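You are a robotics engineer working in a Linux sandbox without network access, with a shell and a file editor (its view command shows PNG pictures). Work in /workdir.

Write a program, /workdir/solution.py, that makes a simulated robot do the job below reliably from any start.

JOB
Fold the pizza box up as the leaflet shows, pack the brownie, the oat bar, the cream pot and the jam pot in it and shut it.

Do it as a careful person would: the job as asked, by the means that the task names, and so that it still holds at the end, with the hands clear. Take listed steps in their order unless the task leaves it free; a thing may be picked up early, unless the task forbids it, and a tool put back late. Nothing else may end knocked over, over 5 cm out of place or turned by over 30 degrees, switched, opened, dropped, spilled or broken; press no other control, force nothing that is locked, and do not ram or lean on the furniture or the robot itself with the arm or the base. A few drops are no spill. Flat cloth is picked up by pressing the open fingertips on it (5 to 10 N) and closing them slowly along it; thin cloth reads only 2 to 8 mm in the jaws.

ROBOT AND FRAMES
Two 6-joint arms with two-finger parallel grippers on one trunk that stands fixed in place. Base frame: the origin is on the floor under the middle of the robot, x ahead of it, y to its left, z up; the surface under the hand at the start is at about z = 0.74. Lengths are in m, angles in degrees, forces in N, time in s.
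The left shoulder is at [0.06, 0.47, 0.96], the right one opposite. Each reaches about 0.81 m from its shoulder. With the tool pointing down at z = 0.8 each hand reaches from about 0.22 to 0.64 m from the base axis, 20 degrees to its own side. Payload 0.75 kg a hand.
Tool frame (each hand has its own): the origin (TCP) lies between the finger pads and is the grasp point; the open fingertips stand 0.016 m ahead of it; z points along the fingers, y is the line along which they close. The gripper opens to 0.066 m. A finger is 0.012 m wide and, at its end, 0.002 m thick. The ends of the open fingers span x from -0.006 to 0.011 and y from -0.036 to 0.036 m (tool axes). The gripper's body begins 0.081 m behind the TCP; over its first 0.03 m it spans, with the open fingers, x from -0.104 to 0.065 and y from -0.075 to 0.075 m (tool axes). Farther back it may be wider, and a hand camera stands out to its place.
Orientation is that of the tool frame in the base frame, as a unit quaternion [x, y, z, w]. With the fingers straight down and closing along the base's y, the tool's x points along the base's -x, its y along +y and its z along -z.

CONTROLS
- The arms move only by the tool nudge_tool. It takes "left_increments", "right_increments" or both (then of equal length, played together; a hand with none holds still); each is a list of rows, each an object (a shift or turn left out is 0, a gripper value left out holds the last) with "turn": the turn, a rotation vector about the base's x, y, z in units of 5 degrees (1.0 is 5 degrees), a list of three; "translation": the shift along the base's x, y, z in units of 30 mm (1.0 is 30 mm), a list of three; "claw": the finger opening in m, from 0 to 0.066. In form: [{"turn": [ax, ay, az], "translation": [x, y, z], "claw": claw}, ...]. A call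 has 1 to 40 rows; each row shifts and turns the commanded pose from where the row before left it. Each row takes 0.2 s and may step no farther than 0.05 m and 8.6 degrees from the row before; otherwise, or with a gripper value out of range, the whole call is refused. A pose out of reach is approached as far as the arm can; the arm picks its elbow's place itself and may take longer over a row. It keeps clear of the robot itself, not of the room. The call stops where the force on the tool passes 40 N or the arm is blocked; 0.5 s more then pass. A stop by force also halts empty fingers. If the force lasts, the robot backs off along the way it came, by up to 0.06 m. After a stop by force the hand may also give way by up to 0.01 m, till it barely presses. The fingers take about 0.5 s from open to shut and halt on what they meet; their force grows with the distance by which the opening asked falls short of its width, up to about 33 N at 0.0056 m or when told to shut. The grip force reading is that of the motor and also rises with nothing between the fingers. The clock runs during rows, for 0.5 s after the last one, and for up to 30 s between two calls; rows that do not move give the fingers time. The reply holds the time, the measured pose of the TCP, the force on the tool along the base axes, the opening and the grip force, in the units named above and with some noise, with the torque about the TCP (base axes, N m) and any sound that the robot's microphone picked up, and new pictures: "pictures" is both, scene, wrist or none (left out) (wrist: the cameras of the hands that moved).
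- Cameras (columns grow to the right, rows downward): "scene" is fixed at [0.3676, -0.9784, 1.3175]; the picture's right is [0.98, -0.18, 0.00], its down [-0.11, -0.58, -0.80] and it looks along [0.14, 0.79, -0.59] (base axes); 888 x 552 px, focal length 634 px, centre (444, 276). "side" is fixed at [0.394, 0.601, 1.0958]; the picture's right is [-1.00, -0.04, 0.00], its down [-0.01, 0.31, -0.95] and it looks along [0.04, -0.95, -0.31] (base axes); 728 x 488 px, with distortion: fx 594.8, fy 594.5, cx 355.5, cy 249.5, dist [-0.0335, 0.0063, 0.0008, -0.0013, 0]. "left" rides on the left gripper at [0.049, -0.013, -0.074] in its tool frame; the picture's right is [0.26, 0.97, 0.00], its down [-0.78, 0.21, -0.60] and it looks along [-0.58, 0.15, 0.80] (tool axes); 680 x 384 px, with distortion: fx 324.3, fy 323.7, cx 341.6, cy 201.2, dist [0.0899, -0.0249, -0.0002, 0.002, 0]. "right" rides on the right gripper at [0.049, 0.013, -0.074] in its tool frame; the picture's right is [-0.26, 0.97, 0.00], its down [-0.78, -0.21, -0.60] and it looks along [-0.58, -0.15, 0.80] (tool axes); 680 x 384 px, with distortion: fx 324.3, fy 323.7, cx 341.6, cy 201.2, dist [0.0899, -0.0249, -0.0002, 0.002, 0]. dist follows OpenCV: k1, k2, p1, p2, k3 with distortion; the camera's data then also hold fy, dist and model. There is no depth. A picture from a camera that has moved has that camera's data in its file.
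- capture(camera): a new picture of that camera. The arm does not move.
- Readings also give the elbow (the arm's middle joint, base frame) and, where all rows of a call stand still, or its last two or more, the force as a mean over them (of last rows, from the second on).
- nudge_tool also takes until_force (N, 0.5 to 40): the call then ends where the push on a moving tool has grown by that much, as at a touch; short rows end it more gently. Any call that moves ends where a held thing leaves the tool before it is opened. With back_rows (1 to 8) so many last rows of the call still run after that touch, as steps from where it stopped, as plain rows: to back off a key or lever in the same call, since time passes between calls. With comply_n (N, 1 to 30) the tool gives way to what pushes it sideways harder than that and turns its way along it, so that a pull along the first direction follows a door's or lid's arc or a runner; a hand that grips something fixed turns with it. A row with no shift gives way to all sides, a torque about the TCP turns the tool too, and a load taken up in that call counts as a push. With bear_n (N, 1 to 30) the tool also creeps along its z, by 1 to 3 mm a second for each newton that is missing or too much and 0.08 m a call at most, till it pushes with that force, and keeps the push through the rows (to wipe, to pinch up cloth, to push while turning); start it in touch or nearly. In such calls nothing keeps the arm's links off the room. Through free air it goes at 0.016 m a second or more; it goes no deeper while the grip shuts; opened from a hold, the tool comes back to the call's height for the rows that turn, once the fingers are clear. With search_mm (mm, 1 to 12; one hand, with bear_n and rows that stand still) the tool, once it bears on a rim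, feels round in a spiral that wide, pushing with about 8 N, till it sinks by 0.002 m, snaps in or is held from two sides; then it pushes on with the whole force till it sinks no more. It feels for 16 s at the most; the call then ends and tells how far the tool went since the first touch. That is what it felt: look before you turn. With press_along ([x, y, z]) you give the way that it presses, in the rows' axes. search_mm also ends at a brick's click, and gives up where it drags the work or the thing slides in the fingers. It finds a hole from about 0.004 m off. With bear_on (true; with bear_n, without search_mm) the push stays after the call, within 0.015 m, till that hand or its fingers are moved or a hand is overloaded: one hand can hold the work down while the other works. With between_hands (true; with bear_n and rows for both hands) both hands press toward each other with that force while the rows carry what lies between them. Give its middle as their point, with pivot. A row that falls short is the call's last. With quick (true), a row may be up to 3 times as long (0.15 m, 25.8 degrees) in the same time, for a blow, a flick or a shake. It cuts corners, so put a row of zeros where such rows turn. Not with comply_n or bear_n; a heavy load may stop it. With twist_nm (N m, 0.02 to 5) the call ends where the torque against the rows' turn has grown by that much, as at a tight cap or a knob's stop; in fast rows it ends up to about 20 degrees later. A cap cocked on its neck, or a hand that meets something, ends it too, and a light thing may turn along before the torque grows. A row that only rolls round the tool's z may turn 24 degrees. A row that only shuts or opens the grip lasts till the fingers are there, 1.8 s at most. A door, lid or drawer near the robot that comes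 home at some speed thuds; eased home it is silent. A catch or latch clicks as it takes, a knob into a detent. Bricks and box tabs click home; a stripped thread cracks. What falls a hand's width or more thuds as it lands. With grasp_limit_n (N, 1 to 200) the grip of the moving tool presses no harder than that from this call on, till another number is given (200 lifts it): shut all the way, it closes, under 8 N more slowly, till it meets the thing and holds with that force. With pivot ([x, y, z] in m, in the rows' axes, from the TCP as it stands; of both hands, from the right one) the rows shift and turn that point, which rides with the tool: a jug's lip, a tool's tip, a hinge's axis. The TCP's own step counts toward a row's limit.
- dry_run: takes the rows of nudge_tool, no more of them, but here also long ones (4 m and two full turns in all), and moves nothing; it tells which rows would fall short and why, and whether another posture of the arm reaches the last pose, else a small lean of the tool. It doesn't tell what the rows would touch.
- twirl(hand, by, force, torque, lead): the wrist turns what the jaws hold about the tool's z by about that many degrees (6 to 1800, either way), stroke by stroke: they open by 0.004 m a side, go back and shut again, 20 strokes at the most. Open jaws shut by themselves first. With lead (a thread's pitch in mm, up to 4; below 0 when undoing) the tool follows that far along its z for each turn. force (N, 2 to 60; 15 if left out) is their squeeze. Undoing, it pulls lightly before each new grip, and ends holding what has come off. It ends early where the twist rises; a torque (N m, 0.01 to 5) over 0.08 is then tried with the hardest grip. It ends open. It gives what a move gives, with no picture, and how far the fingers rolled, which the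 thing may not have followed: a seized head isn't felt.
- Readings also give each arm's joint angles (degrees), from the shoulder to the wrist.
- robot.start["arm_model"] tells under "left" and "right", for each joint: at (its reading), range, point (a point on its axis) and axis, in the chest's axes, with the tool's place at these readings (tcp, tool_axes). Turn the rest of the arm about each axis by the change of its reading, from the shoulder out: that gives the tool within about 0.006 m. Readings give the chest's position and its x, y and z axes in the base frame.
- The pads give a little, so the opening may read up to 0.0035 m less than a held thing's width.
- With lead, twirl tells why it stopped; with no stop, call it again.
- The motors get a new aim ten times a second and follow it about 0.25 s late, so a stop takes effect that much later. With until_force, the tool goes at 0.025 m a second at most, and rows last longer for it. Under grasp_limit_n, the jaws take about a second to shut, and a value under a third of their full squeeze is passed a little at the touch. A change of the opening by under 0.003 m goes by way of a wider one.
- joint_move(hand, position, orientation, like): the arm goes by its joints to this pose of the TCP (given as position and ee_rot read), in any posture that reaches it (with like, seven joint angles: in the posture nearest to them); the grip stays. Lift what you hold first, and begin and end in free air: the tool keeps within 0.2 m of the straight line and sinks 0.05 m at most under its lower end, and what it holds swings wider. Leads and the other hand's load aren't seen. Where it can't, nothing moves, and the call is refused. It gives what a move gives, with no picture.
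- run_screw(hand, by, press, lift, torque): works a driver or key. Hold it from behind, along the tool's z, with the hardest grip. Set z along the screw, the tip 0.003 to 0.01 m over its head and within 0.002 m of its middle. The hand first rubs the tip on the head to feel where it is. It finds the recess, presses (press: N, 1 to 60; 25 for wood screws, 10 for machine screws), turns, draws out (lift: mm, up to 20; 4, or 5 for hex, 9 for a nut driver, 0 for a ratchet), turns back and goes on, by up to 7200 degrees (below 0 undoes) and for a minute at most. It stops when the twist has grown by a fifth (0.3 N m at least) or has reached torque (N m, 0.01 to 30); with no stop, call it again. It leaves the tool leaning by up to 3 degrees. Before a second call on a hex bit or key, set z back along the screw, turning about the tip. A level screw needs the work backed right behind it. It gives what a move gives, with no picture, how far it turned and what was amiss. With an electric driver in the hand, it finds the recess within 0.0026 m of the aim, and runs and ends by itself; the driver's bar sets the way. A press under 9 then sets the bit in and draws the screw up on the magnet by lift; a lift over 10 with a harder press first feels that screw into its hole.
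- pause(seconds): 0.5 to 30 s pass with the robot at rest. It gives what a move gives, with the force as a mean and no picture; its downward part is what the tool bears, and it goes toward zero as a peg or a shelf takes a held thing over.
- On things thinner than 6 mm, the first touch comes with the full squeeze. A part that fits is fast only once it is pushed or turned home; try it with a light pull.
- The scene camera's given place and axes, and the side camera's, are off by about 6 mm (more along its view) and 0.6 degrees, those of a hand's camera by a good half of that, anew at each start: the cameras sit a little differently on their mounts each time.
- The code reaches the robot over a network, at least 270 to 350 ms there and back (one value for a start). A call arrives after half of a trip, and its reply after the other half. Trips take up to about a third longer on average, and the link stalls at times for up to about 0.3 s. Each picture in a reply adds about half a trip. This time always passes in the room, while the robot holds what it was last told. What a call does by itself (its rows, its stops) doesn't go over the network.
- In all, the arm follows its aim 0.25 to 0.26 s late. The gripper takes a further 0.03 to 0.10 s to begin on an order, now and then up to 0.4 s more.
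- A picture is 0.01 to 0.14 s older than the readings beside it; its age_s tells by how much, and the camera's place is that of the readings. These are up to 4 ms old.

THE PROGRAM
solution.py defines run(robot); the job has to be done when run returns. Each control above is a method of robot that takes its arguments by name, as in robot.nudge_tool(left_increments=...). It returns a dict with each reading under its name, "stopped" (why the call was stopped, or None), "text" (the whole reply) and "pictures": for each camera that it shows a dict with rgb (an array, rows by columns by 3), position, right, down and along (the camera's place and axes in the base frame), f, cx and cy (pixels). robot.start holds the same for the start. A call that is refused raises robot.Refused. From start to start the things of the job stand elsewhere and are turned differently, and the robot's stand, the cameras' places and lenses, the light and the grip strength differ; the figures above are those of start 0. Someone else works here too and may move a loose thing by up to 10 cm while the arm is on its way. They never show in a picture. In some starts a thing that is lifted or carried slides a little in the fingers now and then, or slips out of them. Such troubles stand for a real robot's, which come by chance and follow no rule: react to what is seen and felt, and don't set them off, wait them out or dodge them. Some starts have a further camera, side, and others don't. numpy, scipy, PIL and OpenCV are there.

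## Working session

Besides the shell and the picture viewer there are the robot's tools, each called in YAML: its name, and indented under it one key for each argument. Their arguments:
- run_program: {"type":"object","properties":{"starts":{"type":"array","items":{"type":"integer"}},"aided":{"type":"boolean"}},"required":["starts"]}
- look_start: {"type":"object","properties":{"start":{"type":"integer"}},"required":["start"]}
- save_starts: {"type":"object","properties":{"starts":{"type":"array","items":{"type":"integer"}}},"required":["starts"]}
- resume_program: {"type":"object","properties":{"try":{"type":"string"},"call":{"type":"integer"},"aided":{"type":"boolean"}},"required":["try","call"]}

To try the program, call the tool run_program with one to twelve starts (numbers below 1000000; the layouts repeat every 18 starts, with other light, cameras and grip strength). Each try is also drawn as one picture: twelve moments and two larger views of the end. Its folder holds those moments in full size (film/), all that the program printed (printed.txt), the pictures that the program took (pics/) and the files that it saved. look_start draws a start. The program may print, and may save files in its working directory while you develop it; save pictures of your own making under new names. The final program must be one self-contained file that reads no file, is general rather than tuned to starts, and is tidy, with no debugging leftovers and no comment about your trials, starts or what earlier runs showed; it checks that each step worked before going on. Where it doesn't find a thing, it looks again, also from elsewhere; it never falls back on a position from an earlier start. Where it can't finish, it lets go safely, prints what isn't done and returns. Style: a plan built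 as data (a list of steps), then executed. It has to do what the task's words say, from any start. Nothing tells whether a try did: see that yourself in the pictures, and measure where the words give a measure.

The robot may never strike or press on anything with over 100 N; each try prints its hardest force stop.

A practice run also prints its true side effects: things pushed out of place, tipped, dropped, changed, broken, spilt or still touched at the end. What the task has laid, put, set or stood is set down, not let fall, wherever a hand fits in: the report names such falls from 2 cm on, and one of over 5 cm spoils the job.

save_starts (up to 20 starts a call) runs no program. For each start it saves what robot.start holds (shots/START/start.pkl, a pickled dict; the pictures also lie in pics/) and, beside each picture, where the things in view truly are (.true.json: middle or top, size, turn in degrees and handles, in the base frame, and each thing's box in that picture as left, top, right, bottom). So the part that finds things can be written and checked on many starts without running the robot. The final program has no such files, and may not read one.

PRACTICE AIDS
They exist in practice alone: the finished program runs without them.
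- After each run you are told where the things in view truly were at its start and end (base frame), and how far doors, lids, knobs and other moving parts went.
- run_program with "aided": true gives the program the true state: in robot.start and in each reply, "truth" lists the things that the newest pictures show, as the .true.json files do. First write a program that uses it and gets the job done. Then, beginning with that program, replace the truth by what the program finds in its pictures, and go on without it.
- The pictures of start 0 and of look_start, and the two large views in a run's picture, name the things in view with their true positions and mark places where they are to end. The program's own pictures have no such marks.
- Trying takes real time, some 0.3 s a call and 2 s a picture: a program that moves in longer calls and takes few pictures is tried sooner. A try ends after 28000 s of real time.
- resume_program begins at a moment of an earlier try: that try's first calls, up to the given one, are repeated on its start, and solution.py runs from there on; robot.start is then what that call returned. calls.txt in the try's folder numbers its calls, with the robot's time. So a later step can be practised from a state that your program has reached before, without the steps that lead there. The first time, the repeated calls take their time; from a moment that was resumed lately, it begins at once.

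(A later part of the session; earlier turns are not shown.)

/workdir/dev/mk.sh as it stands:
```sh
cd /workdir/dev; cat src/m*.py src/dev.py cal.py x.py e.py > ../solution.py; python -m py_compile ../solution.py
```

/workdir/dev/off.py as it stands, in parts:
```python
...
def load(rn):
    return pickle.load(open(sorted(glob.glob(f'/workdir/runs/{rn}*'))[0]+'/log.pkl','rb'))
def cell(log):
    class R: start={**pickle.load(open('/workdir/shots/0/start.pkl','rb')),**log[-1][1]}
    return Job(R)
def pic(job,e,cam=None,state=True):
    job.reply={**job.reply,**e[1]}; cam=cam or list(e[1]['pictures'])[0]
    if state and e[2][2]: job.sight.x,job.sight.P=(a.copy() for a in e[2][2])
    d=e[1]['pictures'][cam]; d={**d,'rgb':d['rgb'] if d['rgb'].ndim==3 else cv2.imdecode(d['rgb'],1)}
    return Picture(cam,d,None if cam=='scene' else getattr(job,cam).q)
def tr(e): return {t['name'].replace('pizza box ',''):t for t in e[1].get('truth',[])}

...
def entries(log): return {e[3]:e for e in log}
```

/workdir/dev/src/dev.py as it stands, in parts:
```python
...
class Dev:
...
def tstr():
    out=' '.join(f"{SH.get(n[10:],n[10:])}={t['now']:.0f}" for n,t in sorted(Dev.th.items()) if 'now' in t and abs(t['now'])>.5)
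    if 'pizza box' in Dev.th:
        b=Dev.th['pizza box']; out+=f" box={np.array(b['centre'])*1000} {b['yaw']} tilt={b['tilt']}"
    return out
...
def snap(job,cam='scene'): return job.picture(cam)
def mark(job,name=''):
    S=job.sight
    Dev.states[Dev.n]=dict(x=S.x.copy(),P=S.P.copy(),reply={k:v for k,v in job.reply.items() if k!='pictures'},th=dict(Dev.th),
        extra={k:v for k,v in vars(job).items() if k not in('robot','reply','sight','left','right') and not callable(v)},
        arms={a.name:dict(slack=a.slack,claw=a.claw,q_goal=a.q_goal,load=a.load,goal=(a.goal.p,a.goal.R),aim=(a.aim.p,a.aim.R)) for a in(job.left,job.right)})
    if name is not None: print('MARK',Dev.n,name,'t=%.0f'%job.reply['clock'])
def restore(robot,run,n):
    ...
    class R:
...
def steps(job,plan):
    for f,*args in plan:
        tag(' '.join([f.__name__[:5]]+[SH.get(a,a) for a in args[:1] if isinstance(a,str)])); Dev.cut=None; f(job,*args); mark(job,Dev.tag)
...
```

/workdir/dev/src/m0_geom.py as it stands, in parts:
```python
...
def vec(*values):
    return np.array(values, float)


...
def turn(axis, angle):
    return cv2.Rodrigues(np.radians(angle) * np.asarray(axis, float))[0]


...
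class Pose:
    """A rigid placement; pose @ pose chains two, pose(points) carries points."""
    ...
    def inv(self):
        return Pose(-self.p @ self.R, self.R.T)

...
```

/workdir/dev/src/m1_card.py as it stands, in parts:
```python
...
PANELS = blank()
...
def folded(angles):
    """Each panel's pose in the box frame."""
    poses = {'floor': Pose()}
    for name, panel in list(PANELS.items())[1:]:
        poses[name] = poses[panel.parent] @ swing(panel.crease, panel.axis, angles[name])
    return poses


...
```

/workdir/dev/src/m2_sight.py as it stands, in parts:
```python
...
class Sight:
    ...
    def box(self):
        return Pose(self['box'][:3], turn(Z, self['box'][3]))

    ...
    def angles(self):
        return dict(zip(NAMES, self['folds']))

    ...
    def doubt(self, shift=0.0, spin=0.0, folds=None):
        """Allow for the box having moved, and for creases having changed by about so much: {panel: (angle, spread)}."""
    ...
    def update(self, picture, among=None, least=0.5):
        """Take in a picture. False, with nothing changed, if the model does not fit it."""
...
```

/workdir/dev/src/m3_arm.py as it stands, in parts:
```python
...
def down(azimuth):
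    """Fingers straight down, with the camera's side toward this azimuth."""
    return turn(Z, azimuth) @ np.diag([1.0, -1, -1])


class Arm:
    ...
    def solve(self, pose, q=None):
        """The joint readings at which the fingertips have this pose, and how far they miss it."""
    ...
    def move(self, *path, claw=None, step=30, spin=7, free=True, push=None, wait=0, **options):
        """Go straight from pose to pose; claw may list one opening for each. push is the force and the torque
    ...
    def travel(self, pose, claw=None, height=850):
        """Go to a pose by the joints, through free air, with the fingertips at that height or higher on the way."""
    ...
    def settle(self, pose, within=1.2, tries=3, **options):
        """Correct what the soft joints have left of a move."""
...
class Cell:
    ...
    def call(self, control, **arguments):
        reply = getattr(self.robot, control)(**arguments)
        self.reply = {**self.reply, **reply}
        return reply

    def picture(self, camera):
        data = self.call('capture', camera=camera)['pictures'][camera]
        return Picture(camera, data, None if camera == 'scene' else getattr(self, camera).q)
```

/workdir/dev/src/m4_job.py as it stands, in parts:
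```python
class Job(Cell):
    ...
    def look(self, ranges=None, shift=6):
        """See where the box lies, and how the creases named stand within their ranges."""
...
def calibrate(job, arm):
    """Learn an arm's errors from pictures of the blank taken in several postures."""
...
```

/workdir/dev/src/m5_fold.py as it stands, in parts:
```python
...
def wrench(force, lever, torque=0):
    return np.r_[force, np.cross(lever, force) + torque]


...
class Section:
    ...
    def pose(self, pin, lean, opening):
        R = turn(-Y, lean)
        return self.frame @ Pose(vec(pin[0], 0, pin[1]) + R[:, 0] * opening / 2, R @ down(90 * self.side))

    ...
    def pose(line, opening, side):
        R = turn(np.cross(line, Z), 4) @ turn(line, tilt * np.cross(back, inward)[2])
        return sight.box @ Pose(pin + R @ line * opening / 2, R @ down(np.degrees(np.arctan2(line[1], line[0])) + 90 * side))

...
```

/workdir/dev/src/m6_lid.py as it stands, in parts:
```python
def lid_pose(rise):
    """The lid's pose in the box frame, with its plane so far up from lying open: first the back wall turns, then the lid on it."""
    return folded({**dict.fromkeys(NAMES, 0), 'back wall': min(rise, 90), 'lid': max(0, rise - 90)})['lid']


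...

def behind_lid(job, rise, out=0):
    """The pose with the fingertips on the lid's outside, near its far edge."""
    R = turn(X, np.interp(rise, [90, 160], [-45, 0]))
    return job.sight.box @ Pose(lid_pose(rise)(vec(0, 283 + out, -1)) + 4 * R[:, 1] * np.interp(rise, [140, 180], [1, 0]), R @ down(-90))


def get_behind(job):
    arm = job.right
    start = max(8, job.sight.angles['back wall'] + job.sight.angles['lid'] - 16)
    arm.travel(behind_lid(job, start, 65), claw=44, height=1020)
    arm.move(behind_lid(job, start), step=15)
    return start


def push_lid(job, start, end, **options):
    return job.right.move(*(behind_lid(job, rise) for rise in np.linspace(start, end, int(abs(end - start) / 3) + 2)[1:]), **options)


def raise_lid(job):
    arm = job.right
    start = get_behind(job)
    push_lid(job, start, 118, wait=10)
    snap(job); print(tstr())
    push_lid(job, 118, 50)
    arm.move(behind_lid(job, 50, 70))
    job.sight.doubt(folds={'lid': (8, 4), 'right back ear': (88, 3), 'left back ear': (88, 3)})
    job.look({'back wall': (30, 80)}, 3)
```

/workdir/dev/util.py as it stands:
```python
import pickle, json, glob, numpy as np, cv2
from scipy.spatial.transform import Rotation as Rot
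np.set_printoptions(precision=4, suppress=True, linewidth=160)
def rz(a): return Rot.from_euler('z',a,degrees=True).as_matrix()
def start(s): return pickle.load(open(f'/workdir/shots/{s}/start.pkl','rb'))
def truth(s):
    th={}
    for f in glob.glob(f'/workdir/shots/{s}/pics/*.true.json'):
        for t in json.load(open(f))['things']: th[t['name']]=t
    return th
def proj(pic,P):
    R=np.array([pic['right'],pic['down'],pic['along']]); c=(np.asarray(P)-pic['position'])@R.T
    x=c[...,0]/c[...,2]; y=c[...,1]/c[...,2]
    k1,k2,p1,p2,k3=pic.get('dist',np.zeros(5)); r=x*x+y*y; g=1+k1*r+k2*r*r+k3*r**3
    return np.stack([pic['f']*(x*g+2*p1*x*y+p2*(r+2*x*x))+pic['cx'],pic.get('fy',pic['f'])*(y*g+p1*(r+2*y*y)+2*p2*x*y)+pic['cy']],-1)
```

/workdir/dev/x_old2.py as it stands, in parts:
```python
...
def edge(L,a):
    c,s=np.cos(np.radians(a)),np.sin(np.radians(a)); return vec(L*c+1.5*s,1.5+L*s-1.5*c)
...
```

resume_program:
  try: "071_start0"
  call: 606
  aided: true

```text
start 0: the program ran to its end; ended at 1308 s after 49 calls; force stops 0; side effects: snack box lid is still touched; picture: runs/072_start0/film.png
truly, at the start (base frame, m): pizza box middle [0.462, -0.25, 0.741], turned 169.0 degrees; brownie middle [0.557, 0.09, 0.757], turned -98.0 degrees; pizza box inside top [0.462, -0.252, 0.743], turned 169.0 degrees; oat bar middle [0.535, 0.0, 0.755], turned -15.0 degrees; cream pot middle [0.449, 0.113, 0.755], turned -102.0 degrees; jam pot middle [0.431, 0.025, 0.755], turned -102.0 degrees; pizza box right side middle [0.356, -0.23, 0.741], turned to 0.0 degrees (shut 90.0, open 0.0); pizza box right front ear middle [0.378, -0.116, 0.741], turned to -0.0 degrees (shut 90.0, open 0.0); pizza box front wall middle [0.484, -0.139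, 0.741], turned to -0.0 degrees (shut 90.0, open 0.0); pizza box wall top middle [0.488, -0.114, 0.741], turned to 0.0 degrees (shut 90.0, open 0.0); pizza box right back ear middle [0.335, -0.34, 0.741], turned to 0.0 degrees (shut 90.0, open 0.0); pizza box back wall middle [0.441, -0.361, 0.741], turned to -0.0 degrees (shut 90.0, open 0.0); pizza box inner wall middle [0.493, -0.09, 0.741], turned to 0.0 degrees (shut 90.0, open 0.0); snack tray middle [0.494, 0.057, 0.742], turned -102.0 degrees; pizza box left side middle [0.569, -0.27, 0.741], turned to 0.0 degrees (shut 90.0, open 0.0); pizza box left front ear middle [0.59, -0.157, 0.741], turned to -0.0 degrees (shut 90.0, open 0.0)
truly, at the end (base frame, m): pizza box middle [0.418, -0.118, 0.741], turned 168.0 degrees; brownie middle [0.557, 0.09, 0.757], turned -98.0 degrees; pizza box inside top [0.417, -0.12, 0.743], turned 168.0 degrees; oat bar middle [0.535, 0.0, 0.755], turned -15.0 degrees; cream pot middle [0.449, 0.113, 0.755], turned -102.0 degrees; jam pot middle [0.431, 0.025, 0.755], turned -102.0 degrees; pizza box lid flap middle [0.426, -0.08, 0.88], turned to 102.9 degrees (shut 90.0, open 0.0); pizza box lid middle [0.41, -0.152, 0.839], turned to 62.1 degrees (shut 90.0, open 0.0); pizza box left lid wing middle [0.493, -0.156, 0.829], turned to 90.1 degrees (shut 90.0, open 0.0); pizza box right lid wing middle [0.335, -0.123, 0.829], turned to 98.3 degrees (shut 90.0, open 0.0); pizza box wall top middle [0.436, -0.032, 0.785], turned to 83.1 degrees (shut 90.0, open 0.0); pizza box inner wall middle [0.435, -0.036, 0.764], turned to 95.8 degrees (shut 90.0, open 0.0); pizza box left side middle [0.502, -0.136, 0.763], turned to 89.2 degrees (shut 90.0, open 0.0); pizza box right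 side middle [0.333, -0.101, 0.763], turned to 89.9 degrees (shut 90.0, open 0.0); pizza box front wall middle [0.436, -0.029, 0.763], turned to 89.4 degrees (shut 90.0, open 0.0); pizza box back wall middle [0.398, -0.213, 0.763], turned to 77.8 degrees (shut 90.0, open 0.0)
truly, parts that move: pizza box right side turns from 90 (shut) to 0 (open) degrees: 0 at the start, 0 to 90 on the way, 89.9 at the end; pizza box right front ear turns from 90 (shut) to 0 (open) degrees: -0 at the start, -0 to 89.6 on the way, 89.5 at the end; pizza box front wall turns from 90 (shut) to 0 (open) degrees: -0 at the start, -0 to 90 on the way, 89.4 at the end; pizza box wall top turns from 90 (shut) to 0 (open) degrees: 0 at the start, 0 to 83.3 on the way, 83.1 at the end; pizza box right back ear turns from 90 (shut) to 0 (open) degrees: 0 at the start, 0 to 150.4 on the way, 90 at the end; pizza box back wall turns from 90 (shut) to 0 (open) degrees: -0 at the start, -0.8 to 90.6 on the way, 77.8 at the end; pizza box inner wall turns from 90 (shut) to 0 (open) degrees: 0 at the start, 0 to 98.5 on the way, 95.8 at the end; pizza box left side turns from 90 (shut) to 0 (open) degrees: 0 at the start, 0 to 89.5 on the way, 89.2 at the end
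W=90 LS=89 LF=103 RBE=89 RFE=90 RW=99 RS=90 WT=83 box=[ 410. -171.  742.] 168.0 tilt=0
616 lift_ r p=[-84.8 127.4 164.3] d=[-4.8  3.   1.6] dr=[0.6 0.3 0.6] F=[6. 8. 0.] w=2.2 g=9   FW=90 IW=97 LBE=87 LFE=90 LW=90 LS=89 lid=10 LF=103 RBE=89 RFE=90 RW=99 RS=90 WT=83 box=[ 410. -171.  744.] 168.0 tilt=2
FW=90 IW=97 LBE=87 LFE=90 LW=90 LS=89 lid=10 LF=103 RBE=89 RFE=90 RW=99 RS=90 WT=83 box=[ 410. -171.  744.] 168.0 tilt=2
618 lift_ r p=[-80.5 223.4  98.3] d=[-0.5 -0.4 -1. ] dr=[0.4 0.1 0.3] F=[-6. -5. -2.] w=2.2 g=8   FW=90 IW=97 LBE=87 LFE=90 LW=90 LS=89 lid=2 LF=103 RBE=89 RFE=90 RW=99 RS=90 WT=83 box=[ 409. -171.  742.] 167.0 tilt=0
619 lift_ r p=[-80.4 223.4  98.3] d=[-0.4 -0.5 -1. ] dr=[0.2 0.1 0.3] F=[-1. -1.  1.] w=30.3 g=0   FW=90 IW=97 LBE=87 LFE=90 LW=90 LS=89 lid=-1 LF=103 RBE=89 RFE=90 RW=99 RS=90 WT=83 box=[ 409. -171.  742.] 167.0 tilt=0
  see 622 lift_  BW=22/-0 LF=108/103 box=[ 407. -173.  168.] e=[-1.6 -2.1] t=1222
MARK 622 lift_ t=1222
FW=90 IW=97 LBE=87 LFE=90 LW=90 LS=89 lid=27 LF=103 RBE=89 RFE=90 RW=99 RS=90 WT=83 box=[ 408. -171.  742.] 167.0 tilt=0
  see 631 raise  BW=44/-0 LF=108/103 box=[ 407. -172.  168.] e=[-0.8 -2.4] t=1250
MARK 631 raise t=1250
FW=90 IW=97 LBE=87 LFE=90 LW=90 LS=89 lid=31 LF=103 RBE=89 RFE=90 RW=99 RS=90 WT=83 box=[ 408. -170.  742.] 167.0 tilt=0
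MARK 635 122 t=1263
BW=83 FW=90 IW=97 LBE=89 LFE=90 LW=90 LS=89 lid=21 LF=103 RBE=89 RFE=90 RW=98 RS=90 WT=83 box=[ 418. -119.  741.] 168.0 tilt=0
135 BW=91 FW=90 IW=97 LBE=90 LFE=90 LW=90 LS=89 lid=26 LF=103 RBE=90 RFE=90 RW=98 RS=90 WT=83 box=[ 418. -119.  742.] 168.0 tilt=0 [-5.9 -6.1 -0.9]
150 BW=91 FW=90 IW=97 LBE=90 LFE=90 LW=90 LS=89 lid=45 LF=103 RBE=90 RFE=90 RW=98 RS=90 WT=83 box=[ 419. -119.  741.] 168.0 tilt=0 [-6.1 -6.8  0.9]
165 BW=91 FW=89 IW=96 LBE=90 LFE=90 LW=90 LS=89 lid=67 LF=103 RBE=90 RFE=90 RW=98 RS=90 WT=83 box=[ 418. -119.  741.] 168.0 tilt=0 [-4.1 -5.1  2.2]
173 BW=91 FW=89 IW=96 LBE=90 LFE=90 LW=90 LS=89 lid=78 LF=103 RBE=90 RFE=90 RW=98 RS=90 WT=83 box=[ 419. -119.  741.] 168.0 tilt=0 [-4.3 -4.3  2.2]
181 BW=90 FW=89 IW=96 LBE=90 LFE=90 LW=90 LS=89 lid=90 LF=103 RBE=90 RFE=90 RW=98 RS=90 WT=83 box=[ 418. -120.  741.] 168.0 tilt=0 [-0.2 -0.8  3. ]
MARK 649 closed t=1285
BW=78 FW=89 IW=96 LBE=90 LFE=90 LW=90 LS=89 lid=62 LF=103 RBE=90 RFE=90 RW=98 RS=90 WT=83 box=[ 418. -119.  741.] 168.0 tilt=0
MARK 655 end t=1307
END BW=78 FW=89 IW=96 LBE=90 LFE=90 LW=90 LS=89 lid=62 LF=103 RBE=90 RFE=90 RW=98 RS=90 WT=83 box=[ 418. -118.  741.] 168.0 tilt=0
```

```bash
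cd /workdir/dev; python v.py 72 3 600 628:s:220,150,640,480 634:s:220,150,640,480 635:s:220,150,640,480 637:s:220,150,640,480 638:s:220,100,640,430 639:s:220,100,640,430 641:s:220,100,640,430 643:s:220,100,640,430 645:s:220,100,640,430 647:s:220,100,640,430 649:s:220,100,640,430 652:s:220,100,640,430 653:r 655:s:220,100,640,430; grep -n -v '^ ' ../runs/072*/calls.txt | tail -32 | cut -c1-150
```

```text
624:624 1231.2 s nudge_tool
625:625 1240.2 s nudge_tool
626:626 1242.4 s nudge_tool
627:627 1242.7 s capture
628:628 1248.4 s nudge_tool
629:629 1249.8 s nudge_tool
630:630 1250.1 s capture
631:631 1250.6 s capture
632:632 1254.5 s nudge_tool
633:633 1256.3 s nudge_tool
634:634 1263.4 s nudge_tool
635:635 1263.7 s capture
636:636 1265.7 s nudge_tool
637:637 1268.8 s nudge_tool
638:638 1272.0 s nudge_tool
639:639 1272.3 s capture
640:640 1274.8 s nudge_tool
641:641 1275.2 s capture
642:642 1277.8 s nudge_tool
643:643 1278.1 s capture
644:644 1280.7 s nudge_tool
645:645 1281.0 s capture
646:646 1283.1 s nudge_tool
647:647 1283.4 s capture
648:648 1285.4 s nudge_tool
649:649 1285.7 s capture
650:650 1291.7 s pause
651:651 1295.2 s nudge_tool
652:652 1295.5 s capture
653:653 1296.0 s capture
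654:654 1306.9 s pause
655:655 1307.2 s capture
```

View /workdir/dev/a.png

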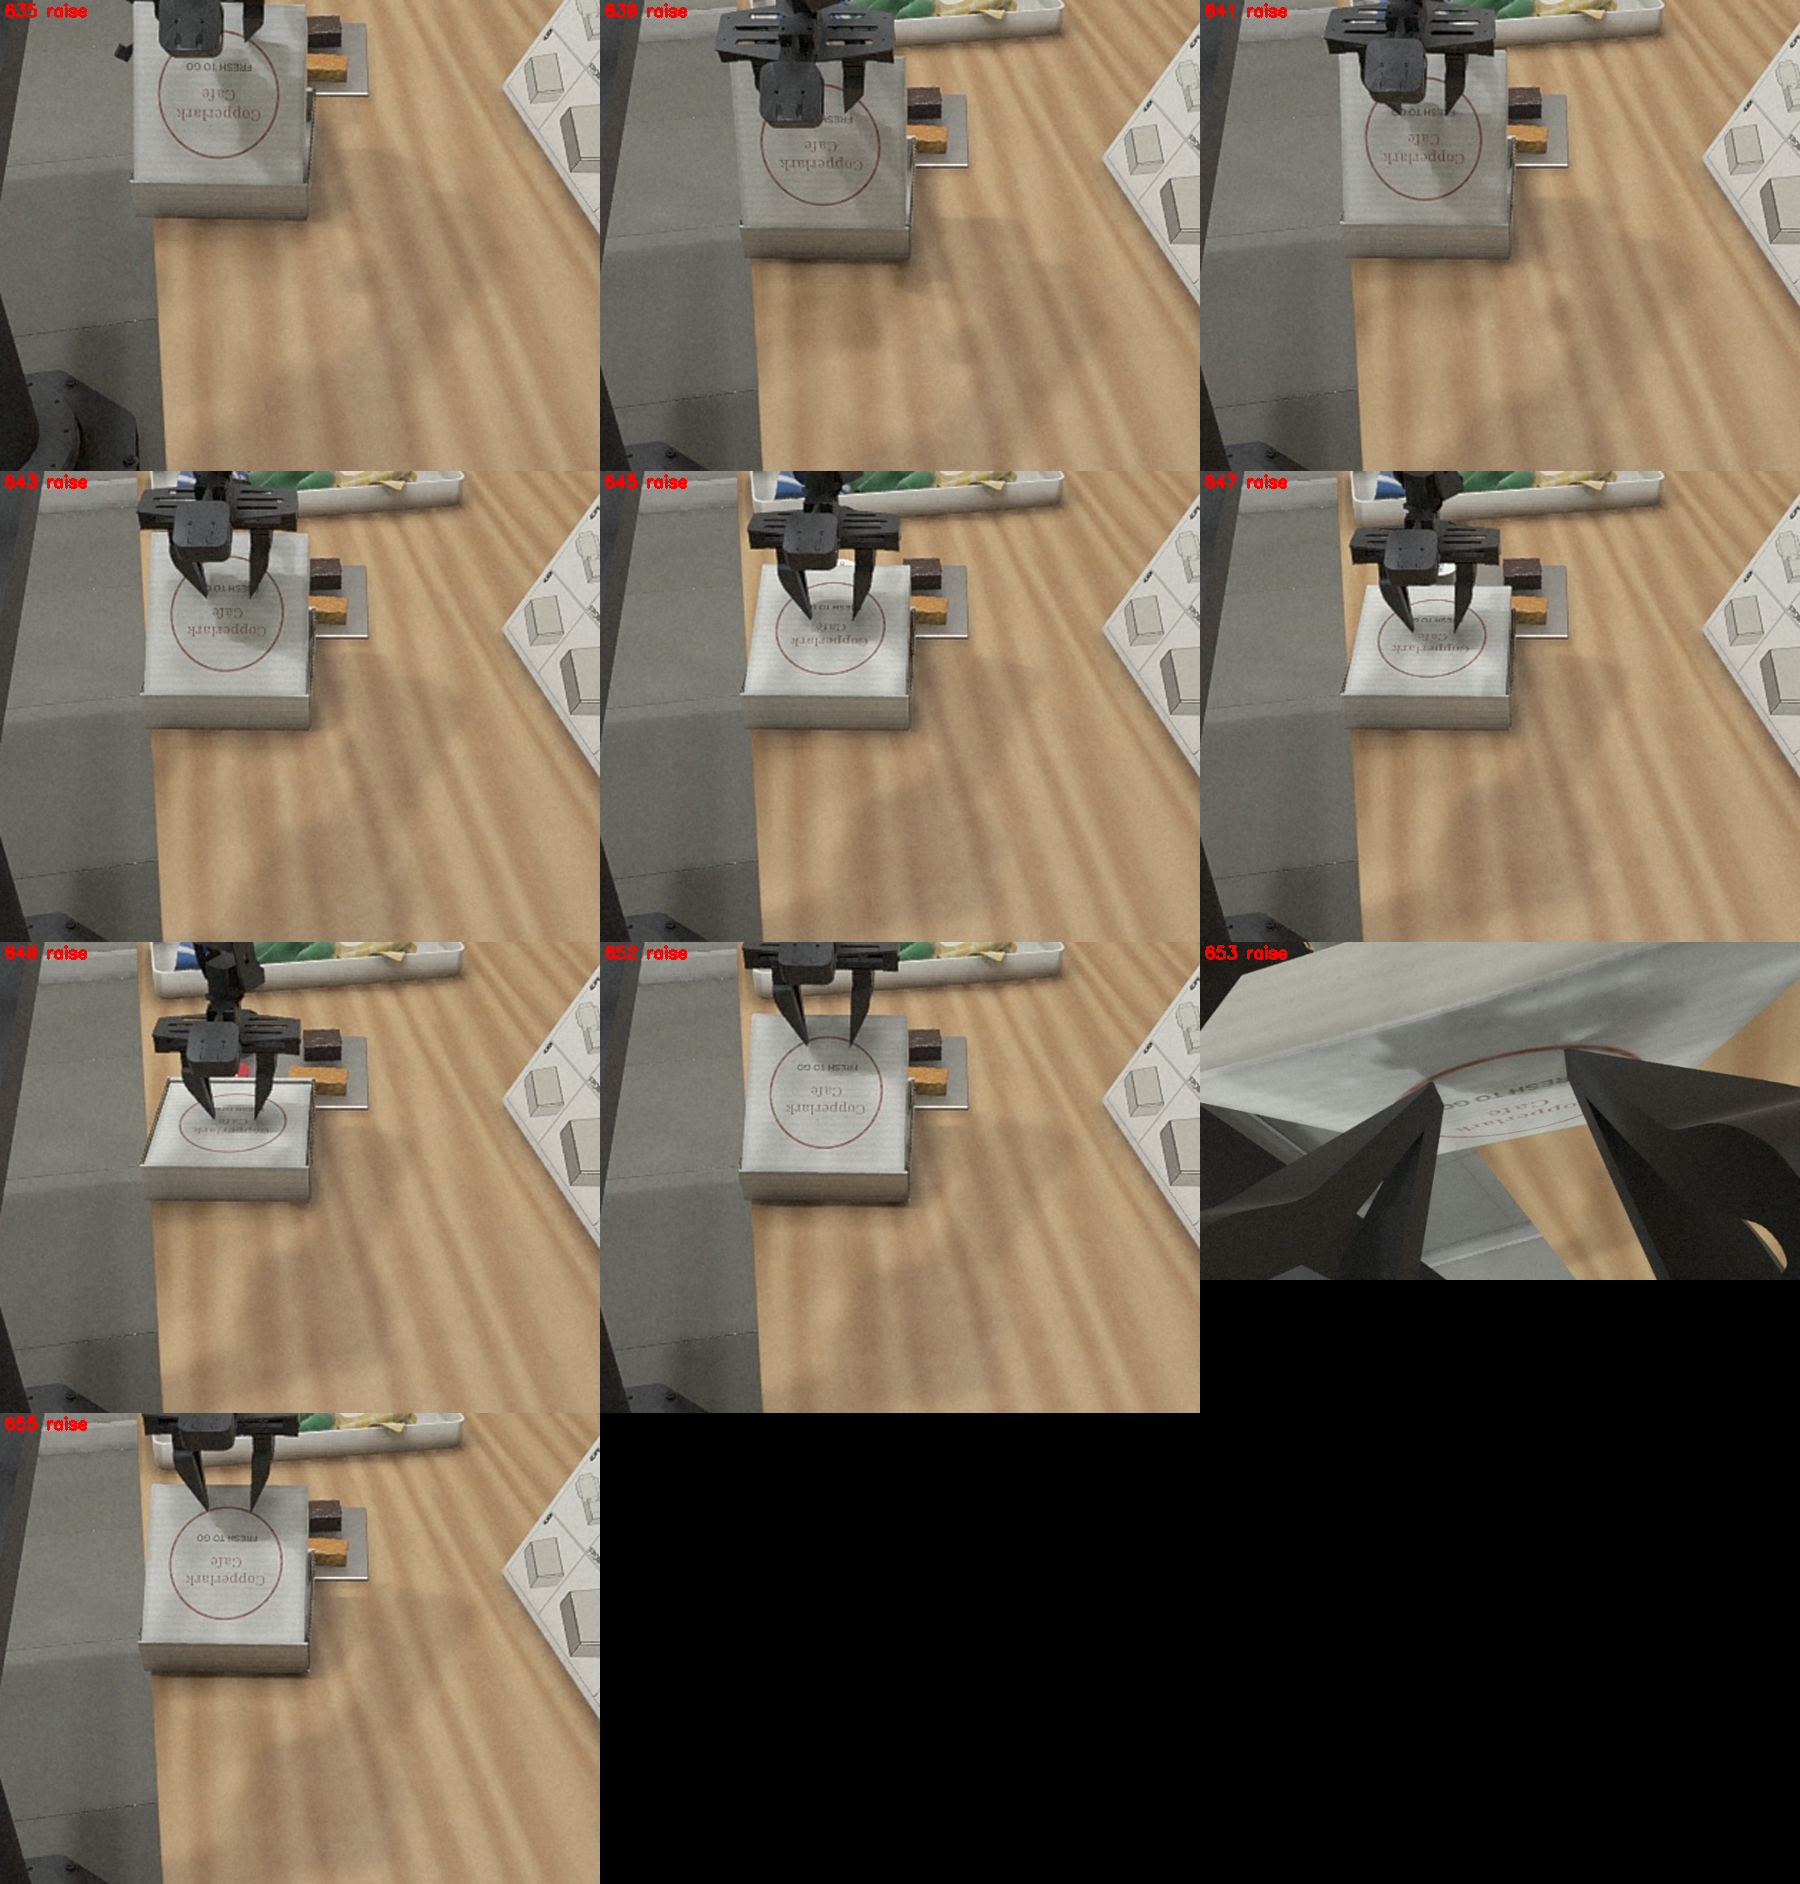

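```bash
cd /workdir/dev; ls; grep MARK ../runs/068*/printed.txt; cat > e.py <<'E'
def main(robot):
    job=restore(robot,'072_start0',649); arm=job.right
    for k in range(5): job.call('pause',seconds=30)
    snap(job); print(tstr())
    for k in range(5):
        arm.move(arm.goal+30*Z,step=8,wait=3); snap(job); print(tstr())
    arm.move(arm.goal+job.sight.box.R@vec(0,100,30),step=8,wait=3); snap(job); print(tstr())
    job.call('pause',seconds=20); snap(job); print(tstr())
E
sh mk.sh
```

```text
a.png
all0.png
all1.png
an1.py
an14.py
an14b.py
an14c.py
an14d.py
an14e.py
an2.py
b.png
cal.py
e.py
e1.py
f00.png
f04.png
f05.png
f06.png
f07.png
f08.png
f09.png
f10.png
f11.png
f12.png
f13.png
f14.png
f15.png
f16.png
fit0.py
g1.py
kin.py
lag0.npy
lag13.npy
lag7.npy
lib0.py
lib1.py
m1_old.py
meas0.pkl
meas13.pkl
meas7.pkl
mk.sh
mont.py
off.py
old_m4.py
pnp0.pkl
reach.py
src
t1.py
t10.py
t2.py
t3.py
t4.py
t5.py
t6.py
t7.py
t8.py
t9.py
tau0.npz
tau13.npz
tau7.npz
top.py
tv.py
util.py
v.py
x.py
x_old.py
x_old2.py
x_old3.py
MARK 418 roll_ t=794
MARK 418 set_s t=794
MARK 429 keep_ t=816
MARK 467 fold RW t=898
MARK 505 fold LW t=974
MARK 543 fold LF t=1053
```

resume_program:
  try: "072_start0"
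  call: 649
  aided: true

```text
start 0: the program ran to its end; ended at 1480 s after 20 calls; force stops 0; side effects: none; picture: runs/073_start0/film.png
truly, at the start (base frame, m): pizza box middle [0.462, -0.25, 0.741], turned 169.0 degrees; brownie middle [0.557, 0.09, 0.757], turned -98.0 degrees; pizza box inside top [0.462, -0.252, 0.743], turned 169.0 degrees; oat bar middle [0.535, 0.0, 0.755], turned -15.0 degrees; cream pot middle [0.449, 0.113, 0.755], turned -102.0 degrees; jam pot middle [0.431, 0.025, 0.755], turned -102.0 degrees; pizza box right side middle [0.356, -0.23, 0.741], turned to 0.0 degrees (shut 90.0, open 0.0); pizza box right front ear middle [0.378, -0.116, 0.741], turned to -0.0 degrees (shut 90.0, open 0.0); pizza box front wall middle [0.484, -0.139, 0.741], turned to -0.0 degrees (shut 90.0, open 0.0); pizza box wall top middle [0.488, -0.114, 0.741], turned to 0.0 degrees (shut 90.0, open 0.0); pizza box right back ear middle [0.335, -0.34, 0.741], turned to 0.0 degrees (shut 90.0, open 0.0); pizza box back wall middle [0.441, -0.361, 0.741], turned to -0.0 degrees (shut 90.0, open 0.0); pizza box inner wall middle [0.493, -0.09, 0.741], turned to 0.0 degrees (shut 90.0, open 0.0); snack tray middle [0.494, 0.057, 0.742], turned -102.0 degrees; pizza box left side middle [0.569, -0.27, 0.741], turned to 0.0 degrees (shut 90.0, open 0.0); pizza box left front ear middle [0.59, -0.157, 0.741], turned to -0.0 degrees (shut 90.0, open 0.0)
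truly, at the end (base frame, m): pizza box middle [0.417, -0.118, 0.741], turned 168.0 degrees; brownie middle [0.557, 0.09, 0.757], turned -98.0 degrees; pizza box inside top [0.417, -0.12, 0.743], turned 168.0 degrees; oat bar middle [0.535, 0.0, 0.755], turned -15.0 degrees; cream pot middle [0.449, 0.113, 0.755], turned -102.0 degrees; jam pot middle [0.431, 0.025, 0.755], turned -102.0 degrees; pizza box lid flap middle [0.408, -0.161, 0.929], turned to 102.9 degrees (shut 90.0, open 0.0); pizza box lid middle [0.399, -0.204, 0.857], turned to 57.4 degrees (shut 90.0, open 0.0); pizza box left lid wing middle [0.483, -0.205, 0.854], turned to 90.1 degrees (shut 90.0, open 0.0); pizza box right lid wing middle [0.325, -0.172, 0.854], turned to 98.1 degrees (shut 90.0, open 0.0); pizza box back wall middle [0.396, -0.221, 0.759], turned to 52.9 degrees (shut 90.0, open 0.0); pizza box left back ear middle [0.46, -0.219, 0.763], turned to 87.5 degrees (shut 90.0, open 0.0); pizza box right back ear middle [0.338, -0.193, 0.763], turned to 88.1 degrees (shut 90.0, open 0.0); pizza box left side middle [0.502, -0.136, 0.763], turned to 89.4 degrees (shut 90.0, open 0.0); pizza box right side middle [0.332, -0.101, 0.763], turned to 89.7 degrees (shut 90.0, open 0.0); pizza box wall top middle [0.435, -0.032, 0.785], turned to 83.2 degrees (shut 90.0, open 0.0)
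truly, parts that move: pizza box right side turns from 90 (shut) to 0 (open) degrees: 0 at the start, 0 to 90 on the way, 89.7 at the end; pizza box right front ear turns from 90 (shut) to 0 (open) degrees: -0 at the start, -0 to 89.6 on the way, 89.5 at the end; pizza box front wall turns from 90 (shut) to 0 (open) degrees: -0 at the start, -0 to 90 on the way, 89.4 at the end; pizza box wall top turns from 90 (shut) to 0 (open) degrees: 0 at the start, 0 to 83.3 on the way, 83.2 at the end; pizza box right back ear turns from 90 (shut) to 0 (open) degrees: 0 at the start, 0 to 90 on the way, 88.1 at the end; pizza box back wall turns from 90 (shut) to 0 (open) degrees: -0 at the start, -0 to 90.6 on the way, 52.9 at the end; pizza box inner wall turns from 90 (shut) to 0 (open) degrees: 0 at the start, 0 to 97.5 on the way, 95.7 at the end; pizza box left side turns from 90 (shut) to 0 (open) degrees: 0 at the start, 0 to 89.4 on the way, 89.4 at the end
BW=90 FW=89 IW=96 LBE=90 LFE=90 LW=90 LS=89 lid=92 LF=103 RBE=90 RFE=90 RW=98 RS=90 WT=83 box=[ 418. -120.  741.] 168.0 tilt=0
BW=86 FW=89 IW=96 LBE=90 LFE=90 LW=90 LS=89 lid=83 LF=103 RBE=90 RFE=90 RW=98 RS=90 WT=83 box=[ 417. -119.  741.] 168.0 tilt=0
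BW=84 FW=89 IW=96 LBE=90 LFE=90 LW=90 LS=89 lid=71 LF=103 RBE=90 RFE=90 RW=98 RS=90 WT=83 box=[ 418. -119.  741.] 168.0 tilt=0
BW=80 FW=89 IW=96 LBE=90 LFE=90 LW=90 LS=89 lid=63 LF=103 RBE=90 RFE=90 RW=98 RS=90 WT=83 box=[ 417. -118.  741.] 168.0 tilt=0
BW=74 FW=89 IW=96 LBE=90 LFE=90 LW=90 LS=89 lid=61 LF=103 RBE=90 RFE=90 RW=98 RS=90 WT=83 box=[ 417. -118.  741.] 168.0 tilt=0
BW=74 FW=89 IW=96 LBE=90 LFE=90 LW=90 LS=89 lid=57 LF=103 RBE=90 RFE=90 RW=98 RS=90 WT=83 box=[ 417. -118.  741.] 168.0 tilt=0
BW=53 FW=89 IW=96 LBE=88 LFE=90 LW=90 LS=89 lid=57 LF=103 RBE=88 RFE=90 RW=98 RS=90 WT=83 box=[ 417. -118.  741.] 168.0 tilt=0
BW=53 FW=89 IW=96 LBE=88 LFE=90 LW=90 LS=89 lid=57 LF=103 RBE=88 RFE=90 RW=98 RS=90 WT=83 box=[ 417. -118.  741.] 168.0 tilt=0
END BW=53 FW=89 IW=96 LBE=88 LFE=90 LW=90 LS=89 lid=57 LF=103 RBE=88 RFE=90 RW=98 RS=90 WT=83 box=[ 417. -118.  741.] 168.0 tilt=0
```

```bash
cd /workdir/dev; ls ../shots/0 ../shots/0/pics; python - <<'E'
import cv2,numpy as np,glob
ims=[]
for s in (9,14,17,3):
    f=glob.glob(f'/workdir/shots/{s}/pics/*scene.png')[0]; ims.append(cv2.imread(f))
cv2.imwrite('a.png',np.vstack([np.hstack(ims[:2]),np.hstack(ims[2:])]))
E
```

```text
../shots/0:
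pics
start.pkl

../shots/0/pics:
000_left.json
000_left.png
000_left.true.json
000_right.json
000_right.png
000_right.true.json
000_scene.json
000_scene.png
000_scene.true.json
000_side.json
000_side.png
000_side.true.json
```

View /workdir/dev/a.png

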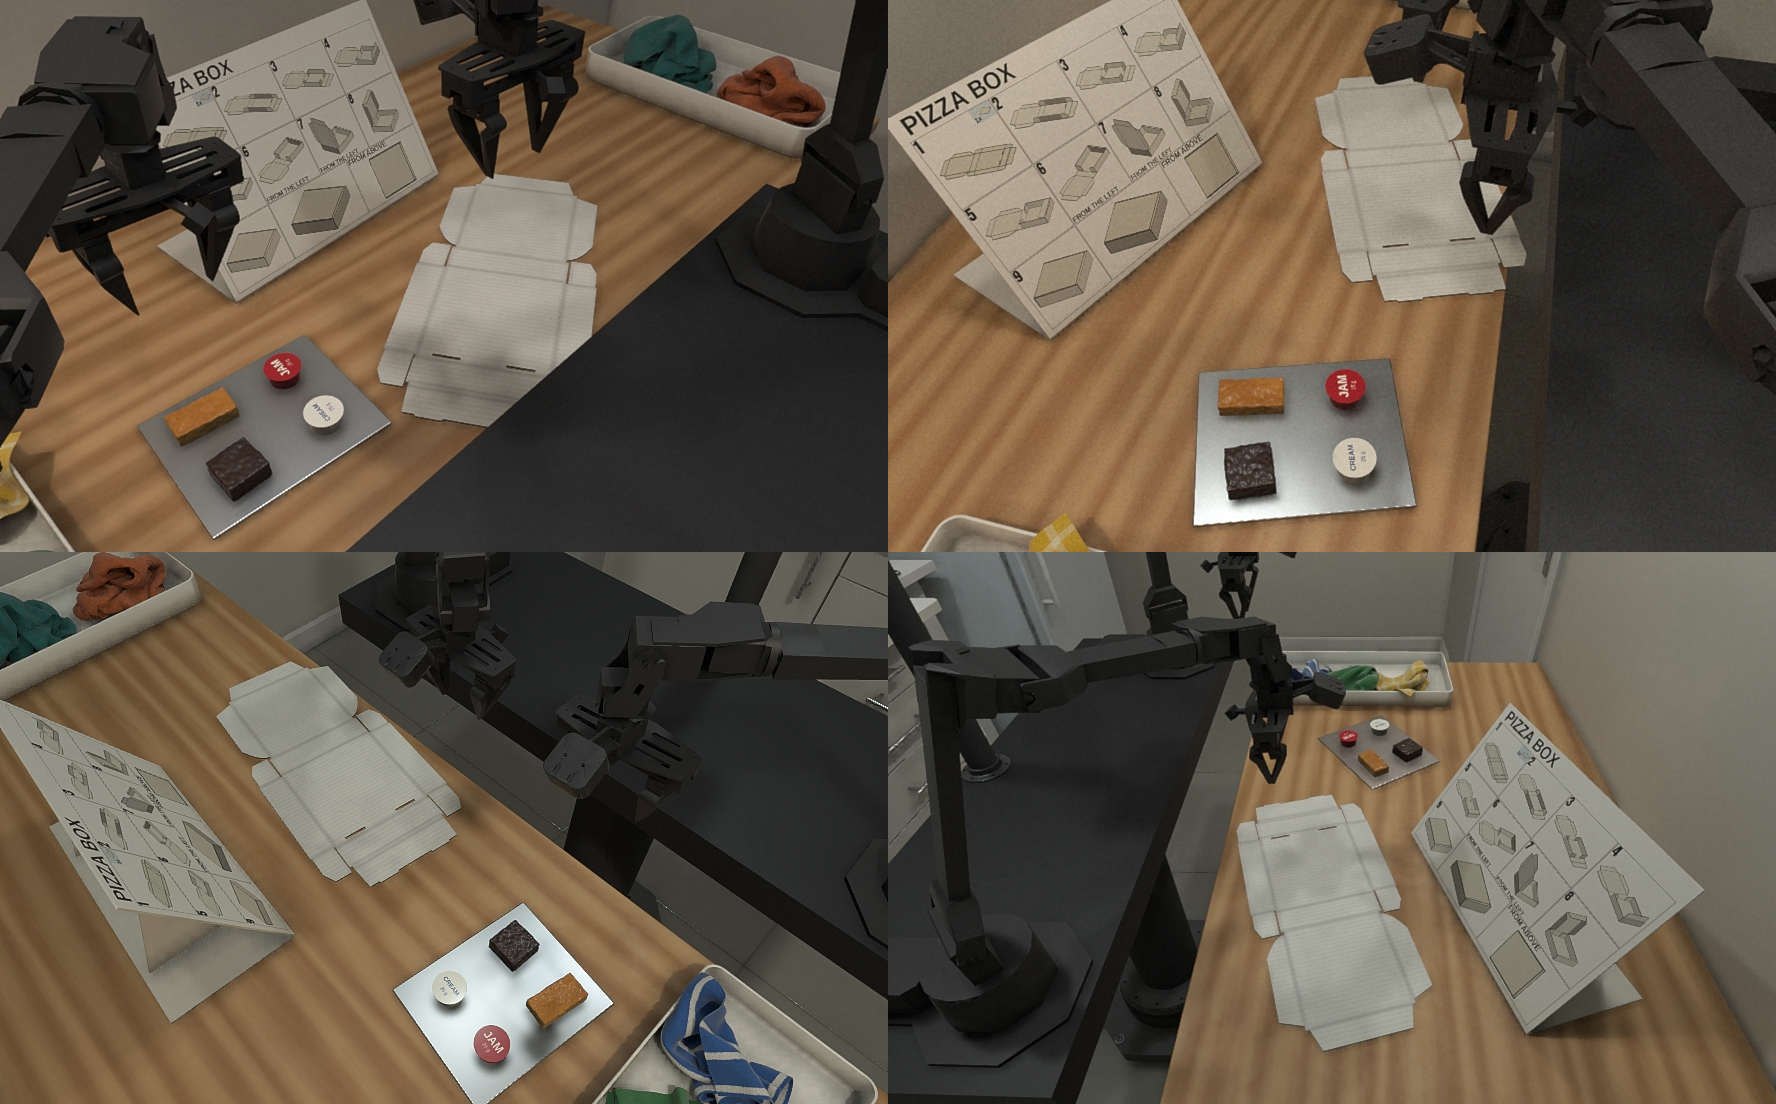

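```bash
cd /workdir/dev; python - <<'E'
p='src/m6_lid.py'; s=open(p).read()
i=s.index('def behind_lid')
s=s[:i]+'''def behind_lid(job, rise, out=0):
    """The pose with the right fingertips on the lid's outside, near its far edge."""
    tilt = np.interp(rise, [90, 160], [45, 25])
    corner = 4.8 * abs(np.sin(np.radians(180 - rise - tilt)))
    return job.sight.box @ Pose(lid_pose(rise)(vec(0, np.interp(rise, [120, 160], [285, 255]) + out, -corner)), turn(X, -tilt) @ down(-90))


def get_behind(job):
    arm = job.right
    start = max(8, job.sight.angles['back wall'] + job.sight.angles['lid'] - 16)
    arm.travel(behind_lid(job, start, 65), claw=44, height=1020)
    arm.move(behind_lid(job, start), step=15)
    return start


def push_lid(job, start, end, **options):
    return job.right.move(*(behind_lid(job, rise) for rise in np.linspace(start, end, int(abs(end - start) / 3) + 2)[1:]), **options)


def raise_lid(job):
    arm = job.right
    start = get_behind(job)
    push_lid(job, start, 125, wait=10)
    snap(job); print(tstr())
    push_lid(job, 125, 50)
    arm.move(behind_lid(job, 50, 70))
    job.sight.doubt(folds={'lid': (12, 4), 'right back ear': (88, 3), 'left back ear': (88, 3)})
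    job.look({'back wall': (30, 80)}, 3)


def tuck_flap(job):
    """Bring the lid down with the right hand; take it over by its flap with the left; then, with the right hand
    standing behind the box as a stop, push the flap in behind the front wall."""
    sight, right, left = job.sight, job.right, job.left
    R = turn(X, 45) @ down(0)

    def poke(y, z):
        return sight.box @ Pose([15, y - 1.4, z - 1.4], R)

    def stop(back, z):
        return sight.box @ Pose([15, hinge + 12.4 + back, z], turn(X, -3) @ down(-90))

    left.travel(poke(-150, 130), claw=0)
    start = get_behind(job)
    push_lid(job, start, 160)
    right.settle(behind_lid(job, 160))
    sight.doubt(8, 2, {'back wall': (85, 3), 'lid': (75, 4)})
    for camera in ('scene', 'left'):
        print(camera, sight.update(job.picture(camera), least=0.4), sight.match, sight['box'], [round(sight.angles[k], 1) for k in ('back wall', 'lid', 'lid flap')], tstr())
    mark(job, 'handover')
    poses = folded(sight.angles)
    hinge = poses['lid'](PANELS['lid'].crease)[1]
    far, near, touch = (poses['lid flap']([0, 328.6, -gap])[1:] for gap in (35, 8, -4))
    left.move(poke(*far), poke(*near), step=12)
    left.settle(poke(*near))
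    left.move(poke(*touch), step=4)
    left.settle(poke(*touch), tries=2)
    snap(job); snap(job, 'left'); print('touch', touch, tstr())
    right.move(right.goal + 25 * Z, stop(25, 90), stop(14, 25), stop(12, 6), step=20)
    right.settle(stop(0, 4))
    right.move(stop(0, 0), push=wrench(-18 * Z, 0 * Z), free=False, wait=2)
    snap(job); print('stop', tstr()); mark(job, 'stop')
    for y, z in [(-170, (touch[1] + 72) / 2), (-169, 72), (-169.5, 62), (-171, 50)]:
        left.move(poke(hinge + y, z), step=5)
        left.settle(poke(hinge + y, z), tries=4)
        snap(job, 'left'); print(y, z, sight.box.inv()(left.pose.p), tstr())
    left.move(poke(hinge - 185, 50), poke(hinge - 215, 52), poke(-170, 110), step=8)
    right.move(right.goal + 3 * Z, push=np.zeros(6), free=False)
    right.move(stop(15, 20), stop(20, 110))
    snap(job); snap(job, 'left'); print('in', tstr())


def press_lid(job):
    sight, arm = job.sight, job.right

    def top(z):
        return sight.box @ Pose([0, -55, z], down(-90))

    arm.move(top(115), top(70), top(55), top(43), step=12)
    arm.settle(top(43))
    snap(job); print('pressed', tstr())
    arm.move(top(60), top(160), step=15)
'''
open(p,'w').write(s)
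E
cat > e.py <<'E'
def main(robot):
    job=restore(robot,'068_start0',505); arm=job.right
    steps(job,[(fold,'lid flap',62,118),(fold_ear,'right back ear',84,152),(fold_ear,'left back ear',84,152)])
    job.station=vec(405,-170,168); steps(job,[(keep_station,)])
    arm.travel(Pose([330,-480,1020],down(180)))
    calibrate(job,job.left)
    steps(job,[(hold_front,),(lift_lid,),(raise_lid,),(let_go,)])
    job.look(); mark(job,'raised')
    steps(job,[(tuck_flap,),(press_lid,)])
    for k in range(3):
        snap(job); print(tstr()); job.call('pause',seconds=5)
E
sed -i "/^    snap(job); print(tstr())\$/d" src/m5_fold.py
cat > t11.py <<'E'
from off import *
log=load('072'); job=cell(log); E=entries(log); pic(job,E[631]); S=job.sight
for st in [(405,-170,168),(405,-190,180),(405,-170,190),(420,-190,168),(350,-150,180)]:
    S.x[S.index['box'][[0,1,3]]]=st
    R=turn(X,45)@down(0)
    print(st)
    for y,z in((-150,130),(-75,72),(-75,50)):
        print('  L',*job.left.solve(S.box@Pose([15,y,z],R)))
    for r in (30,90,160): print('  R',*job.right.solve(behind_lid(job,r)))
    print('  stop',*job.right.solve(S.box@Pose([15,108,0],turn(X,-3)@down(-90))))
# vision on closing pictures
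for n in (639,641,643,645,647,649,652):
    p=pic(job,E[n]); t=tr(E[n]); S.x[S.index['box'][:2]]=412,-125
    S.doubt(8,2,{'back wall':(t['back wall']['now']-3,3),'lid':(t['lid']['now']+4,4)})
    print(n,S.update(p,least=.3),S.match,S['box'],S.angles['back wall'].round(1),S.angles['lid'].round(1),t['back wall']['now'],t['lid']['now'],t['pizza box']['centre'])
E
python t11.py
```

```text
(405, -170, 168)
  L [41.  43.3 70.4 46.7 54.3  2.8] 0.0004730042102481282
  L [47.7 57.5 54.4 45.1 50.8  9.7] 0.0014720880571037146
  L [47.7 59.8 54.2 46.4 49.3  7.5] 0.0015539325012750781
  R [-22.2  13.3 135.2  53.9  58.5  37.9] 0.00213288590233633
  R [ 11.2  -0.2 125.7  55.9  51.4  76.6] 0.003871472391111166
  R [ 35.4  23.3 105.9  28.3  36.2 115.4] 0.00023538205924825657
  stop [ 31.8  27.  118.1   2.5  33.5 130.8] 0.0005036888060652949
(405, -190, 180)
  L [47.3 36.9 82.5 49.  38.  11.1] 0.00029154525706945767
  L [52.7 53.4 62.6 43.9 36.5 20.5] 0.0015028340712827308
  L [52.7 55.8 62.4 46.3 35.  17.5] 0.001583305735594734
  R [-21.2  24.3 114.8  43.4  69.4  41.3] 0.0006650226350510469
  R [  5.4   7.7 115.4  50.   64.8  68.7] 0.0022878400342402506
  R [ 31.6  23.5 105.7  31.2  42.7  98.8] 0.0002535210679397472
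  stop [ 26.2  28.1 115.9   3.2  35.4 112.7] 0.00040950875784836907
(405, -170, 190)
  L [51.1 29.6 95.8 53.1 24.9 14.8] 0.00018675659271582648
  L [55.2 46.7 76.3 46.2 23.7 24.7] 0.0009341201651005929
  L [55.2 49.2 76.1 50.8 22.2 19.8] 0.0009991772389740861
  R [-14.4  32.2  99.5  40.   76.2  44.9] 0.00014528025248129197
  R [  8.3  15.1 104.6  46.8  71.5  67.3] 0.0011036519318462302
  R [ 33.1  26.7 100.   30.3  48.3  92.7] 0.00010729544365673641
  stop [ 27.4  31.3 109.1   3.   39.3 104.2] 0.00018311398654323309
(420, -190, 168)
  L [41.6 48.5 60.3 44.2 57.1  7.7] 0.000841820257310248
  L [48.  65.2 38.7 40.7 56.1 17. ] 0.0021757909270514
  L [48.  67.5 38.5 41.7 54.6 15.3] 0.002245662318788784
  R [-24.7  15.9 130.5  51.3  60.7  39. ] 0.0017641929330818532
  R [  7.    1.7 123.3  54.6  54.6  74.7] 0.003451648956083923
  R [ 31.8  23.6 105.5  29.2  37.7 111.5] 0.00022705982403370037
  stop [ 27.8  27.3 117.4   2.7  34.  126.6] 0.0004710742560242306
(350, -150, 180)
  L [ 49.1  26.3 101.8  59.5  32.   -0.5] 0.0002332691721031623
  L [54.9 41.8 86.1 59.1 27.9  4.1] 0.0003515230046576387
  L [54.9 44.5 86.  63.7 26.8 -1.1] 0.00043359094322632054
  R [-18.   16.4 129.6  47.6  63.3  37.2] 0.0016917617437301753
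  R [ 14.1  -0.2 125.6  53.6  57.6  71.5] 0.0038454372571038752
  R [ 41.1  20.5 110.8  31.4  36.9 106.5] 0.0004816668798573482
  stop [ 36.5  25.2 122.    3.1  31.7 122.8] 0.0006873197949476805
639 False (np.float64(0.25806451612903225), np.int64(40)) [ 412.  -125.   740.1  167.7] 80.1 24.7 83.1 20.7 [0.418, -0.119, 0.741]
641 True (np.float64(0.5403726708074534), np.int64(87)) [ 417.7 -116.1  740.1  168.5] 87.7 29.4 90.6 25.7 [0.418, -0.119, 0.742]
643 True (np.float64(0.6227272727272727), np.int64(137)) [ 416.2 -111.2  740.1  168.6] 89.8 49.2 90.6 44.8 [0.419, -0.119, 0.741]
645 True (np.float64(0.6556016597510373), np.int64(158)) [ 417.2 -111.4  740.1  168.3] 89.1 71.1 90.6 67.2 [0.418, -0.119, 0.741]
647 True (np.float64(0.6651785714285714), np.int64(149)) [ 417.9 -109.9  740.1  168.4] 88.8 82.0 90.6 77.8 [0.419, -0.119, 0.741]
649 True (np.float64(0.4166666666666667), np.int64(55)) [ 418.1 -120.   740.   167. ] 87.5 94.3 90.5 90.3 [0.418, -0.12, 0.741]
652 True (np.float64(0.8064516129032258), np.int64(175)) [419.6 -72.4 740.  168.4] 75.5 67.7 78.4 62.4 [0.417, -0.119, 0.741]
```

```bash
cd /workdir/dev; sed -i "s/    for camera in ('scene', 'left'):/    snap(job)\n    for camera in ('left',):/" src/m6_lid.py; sh mk.sh
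```

```text
(no output)
```

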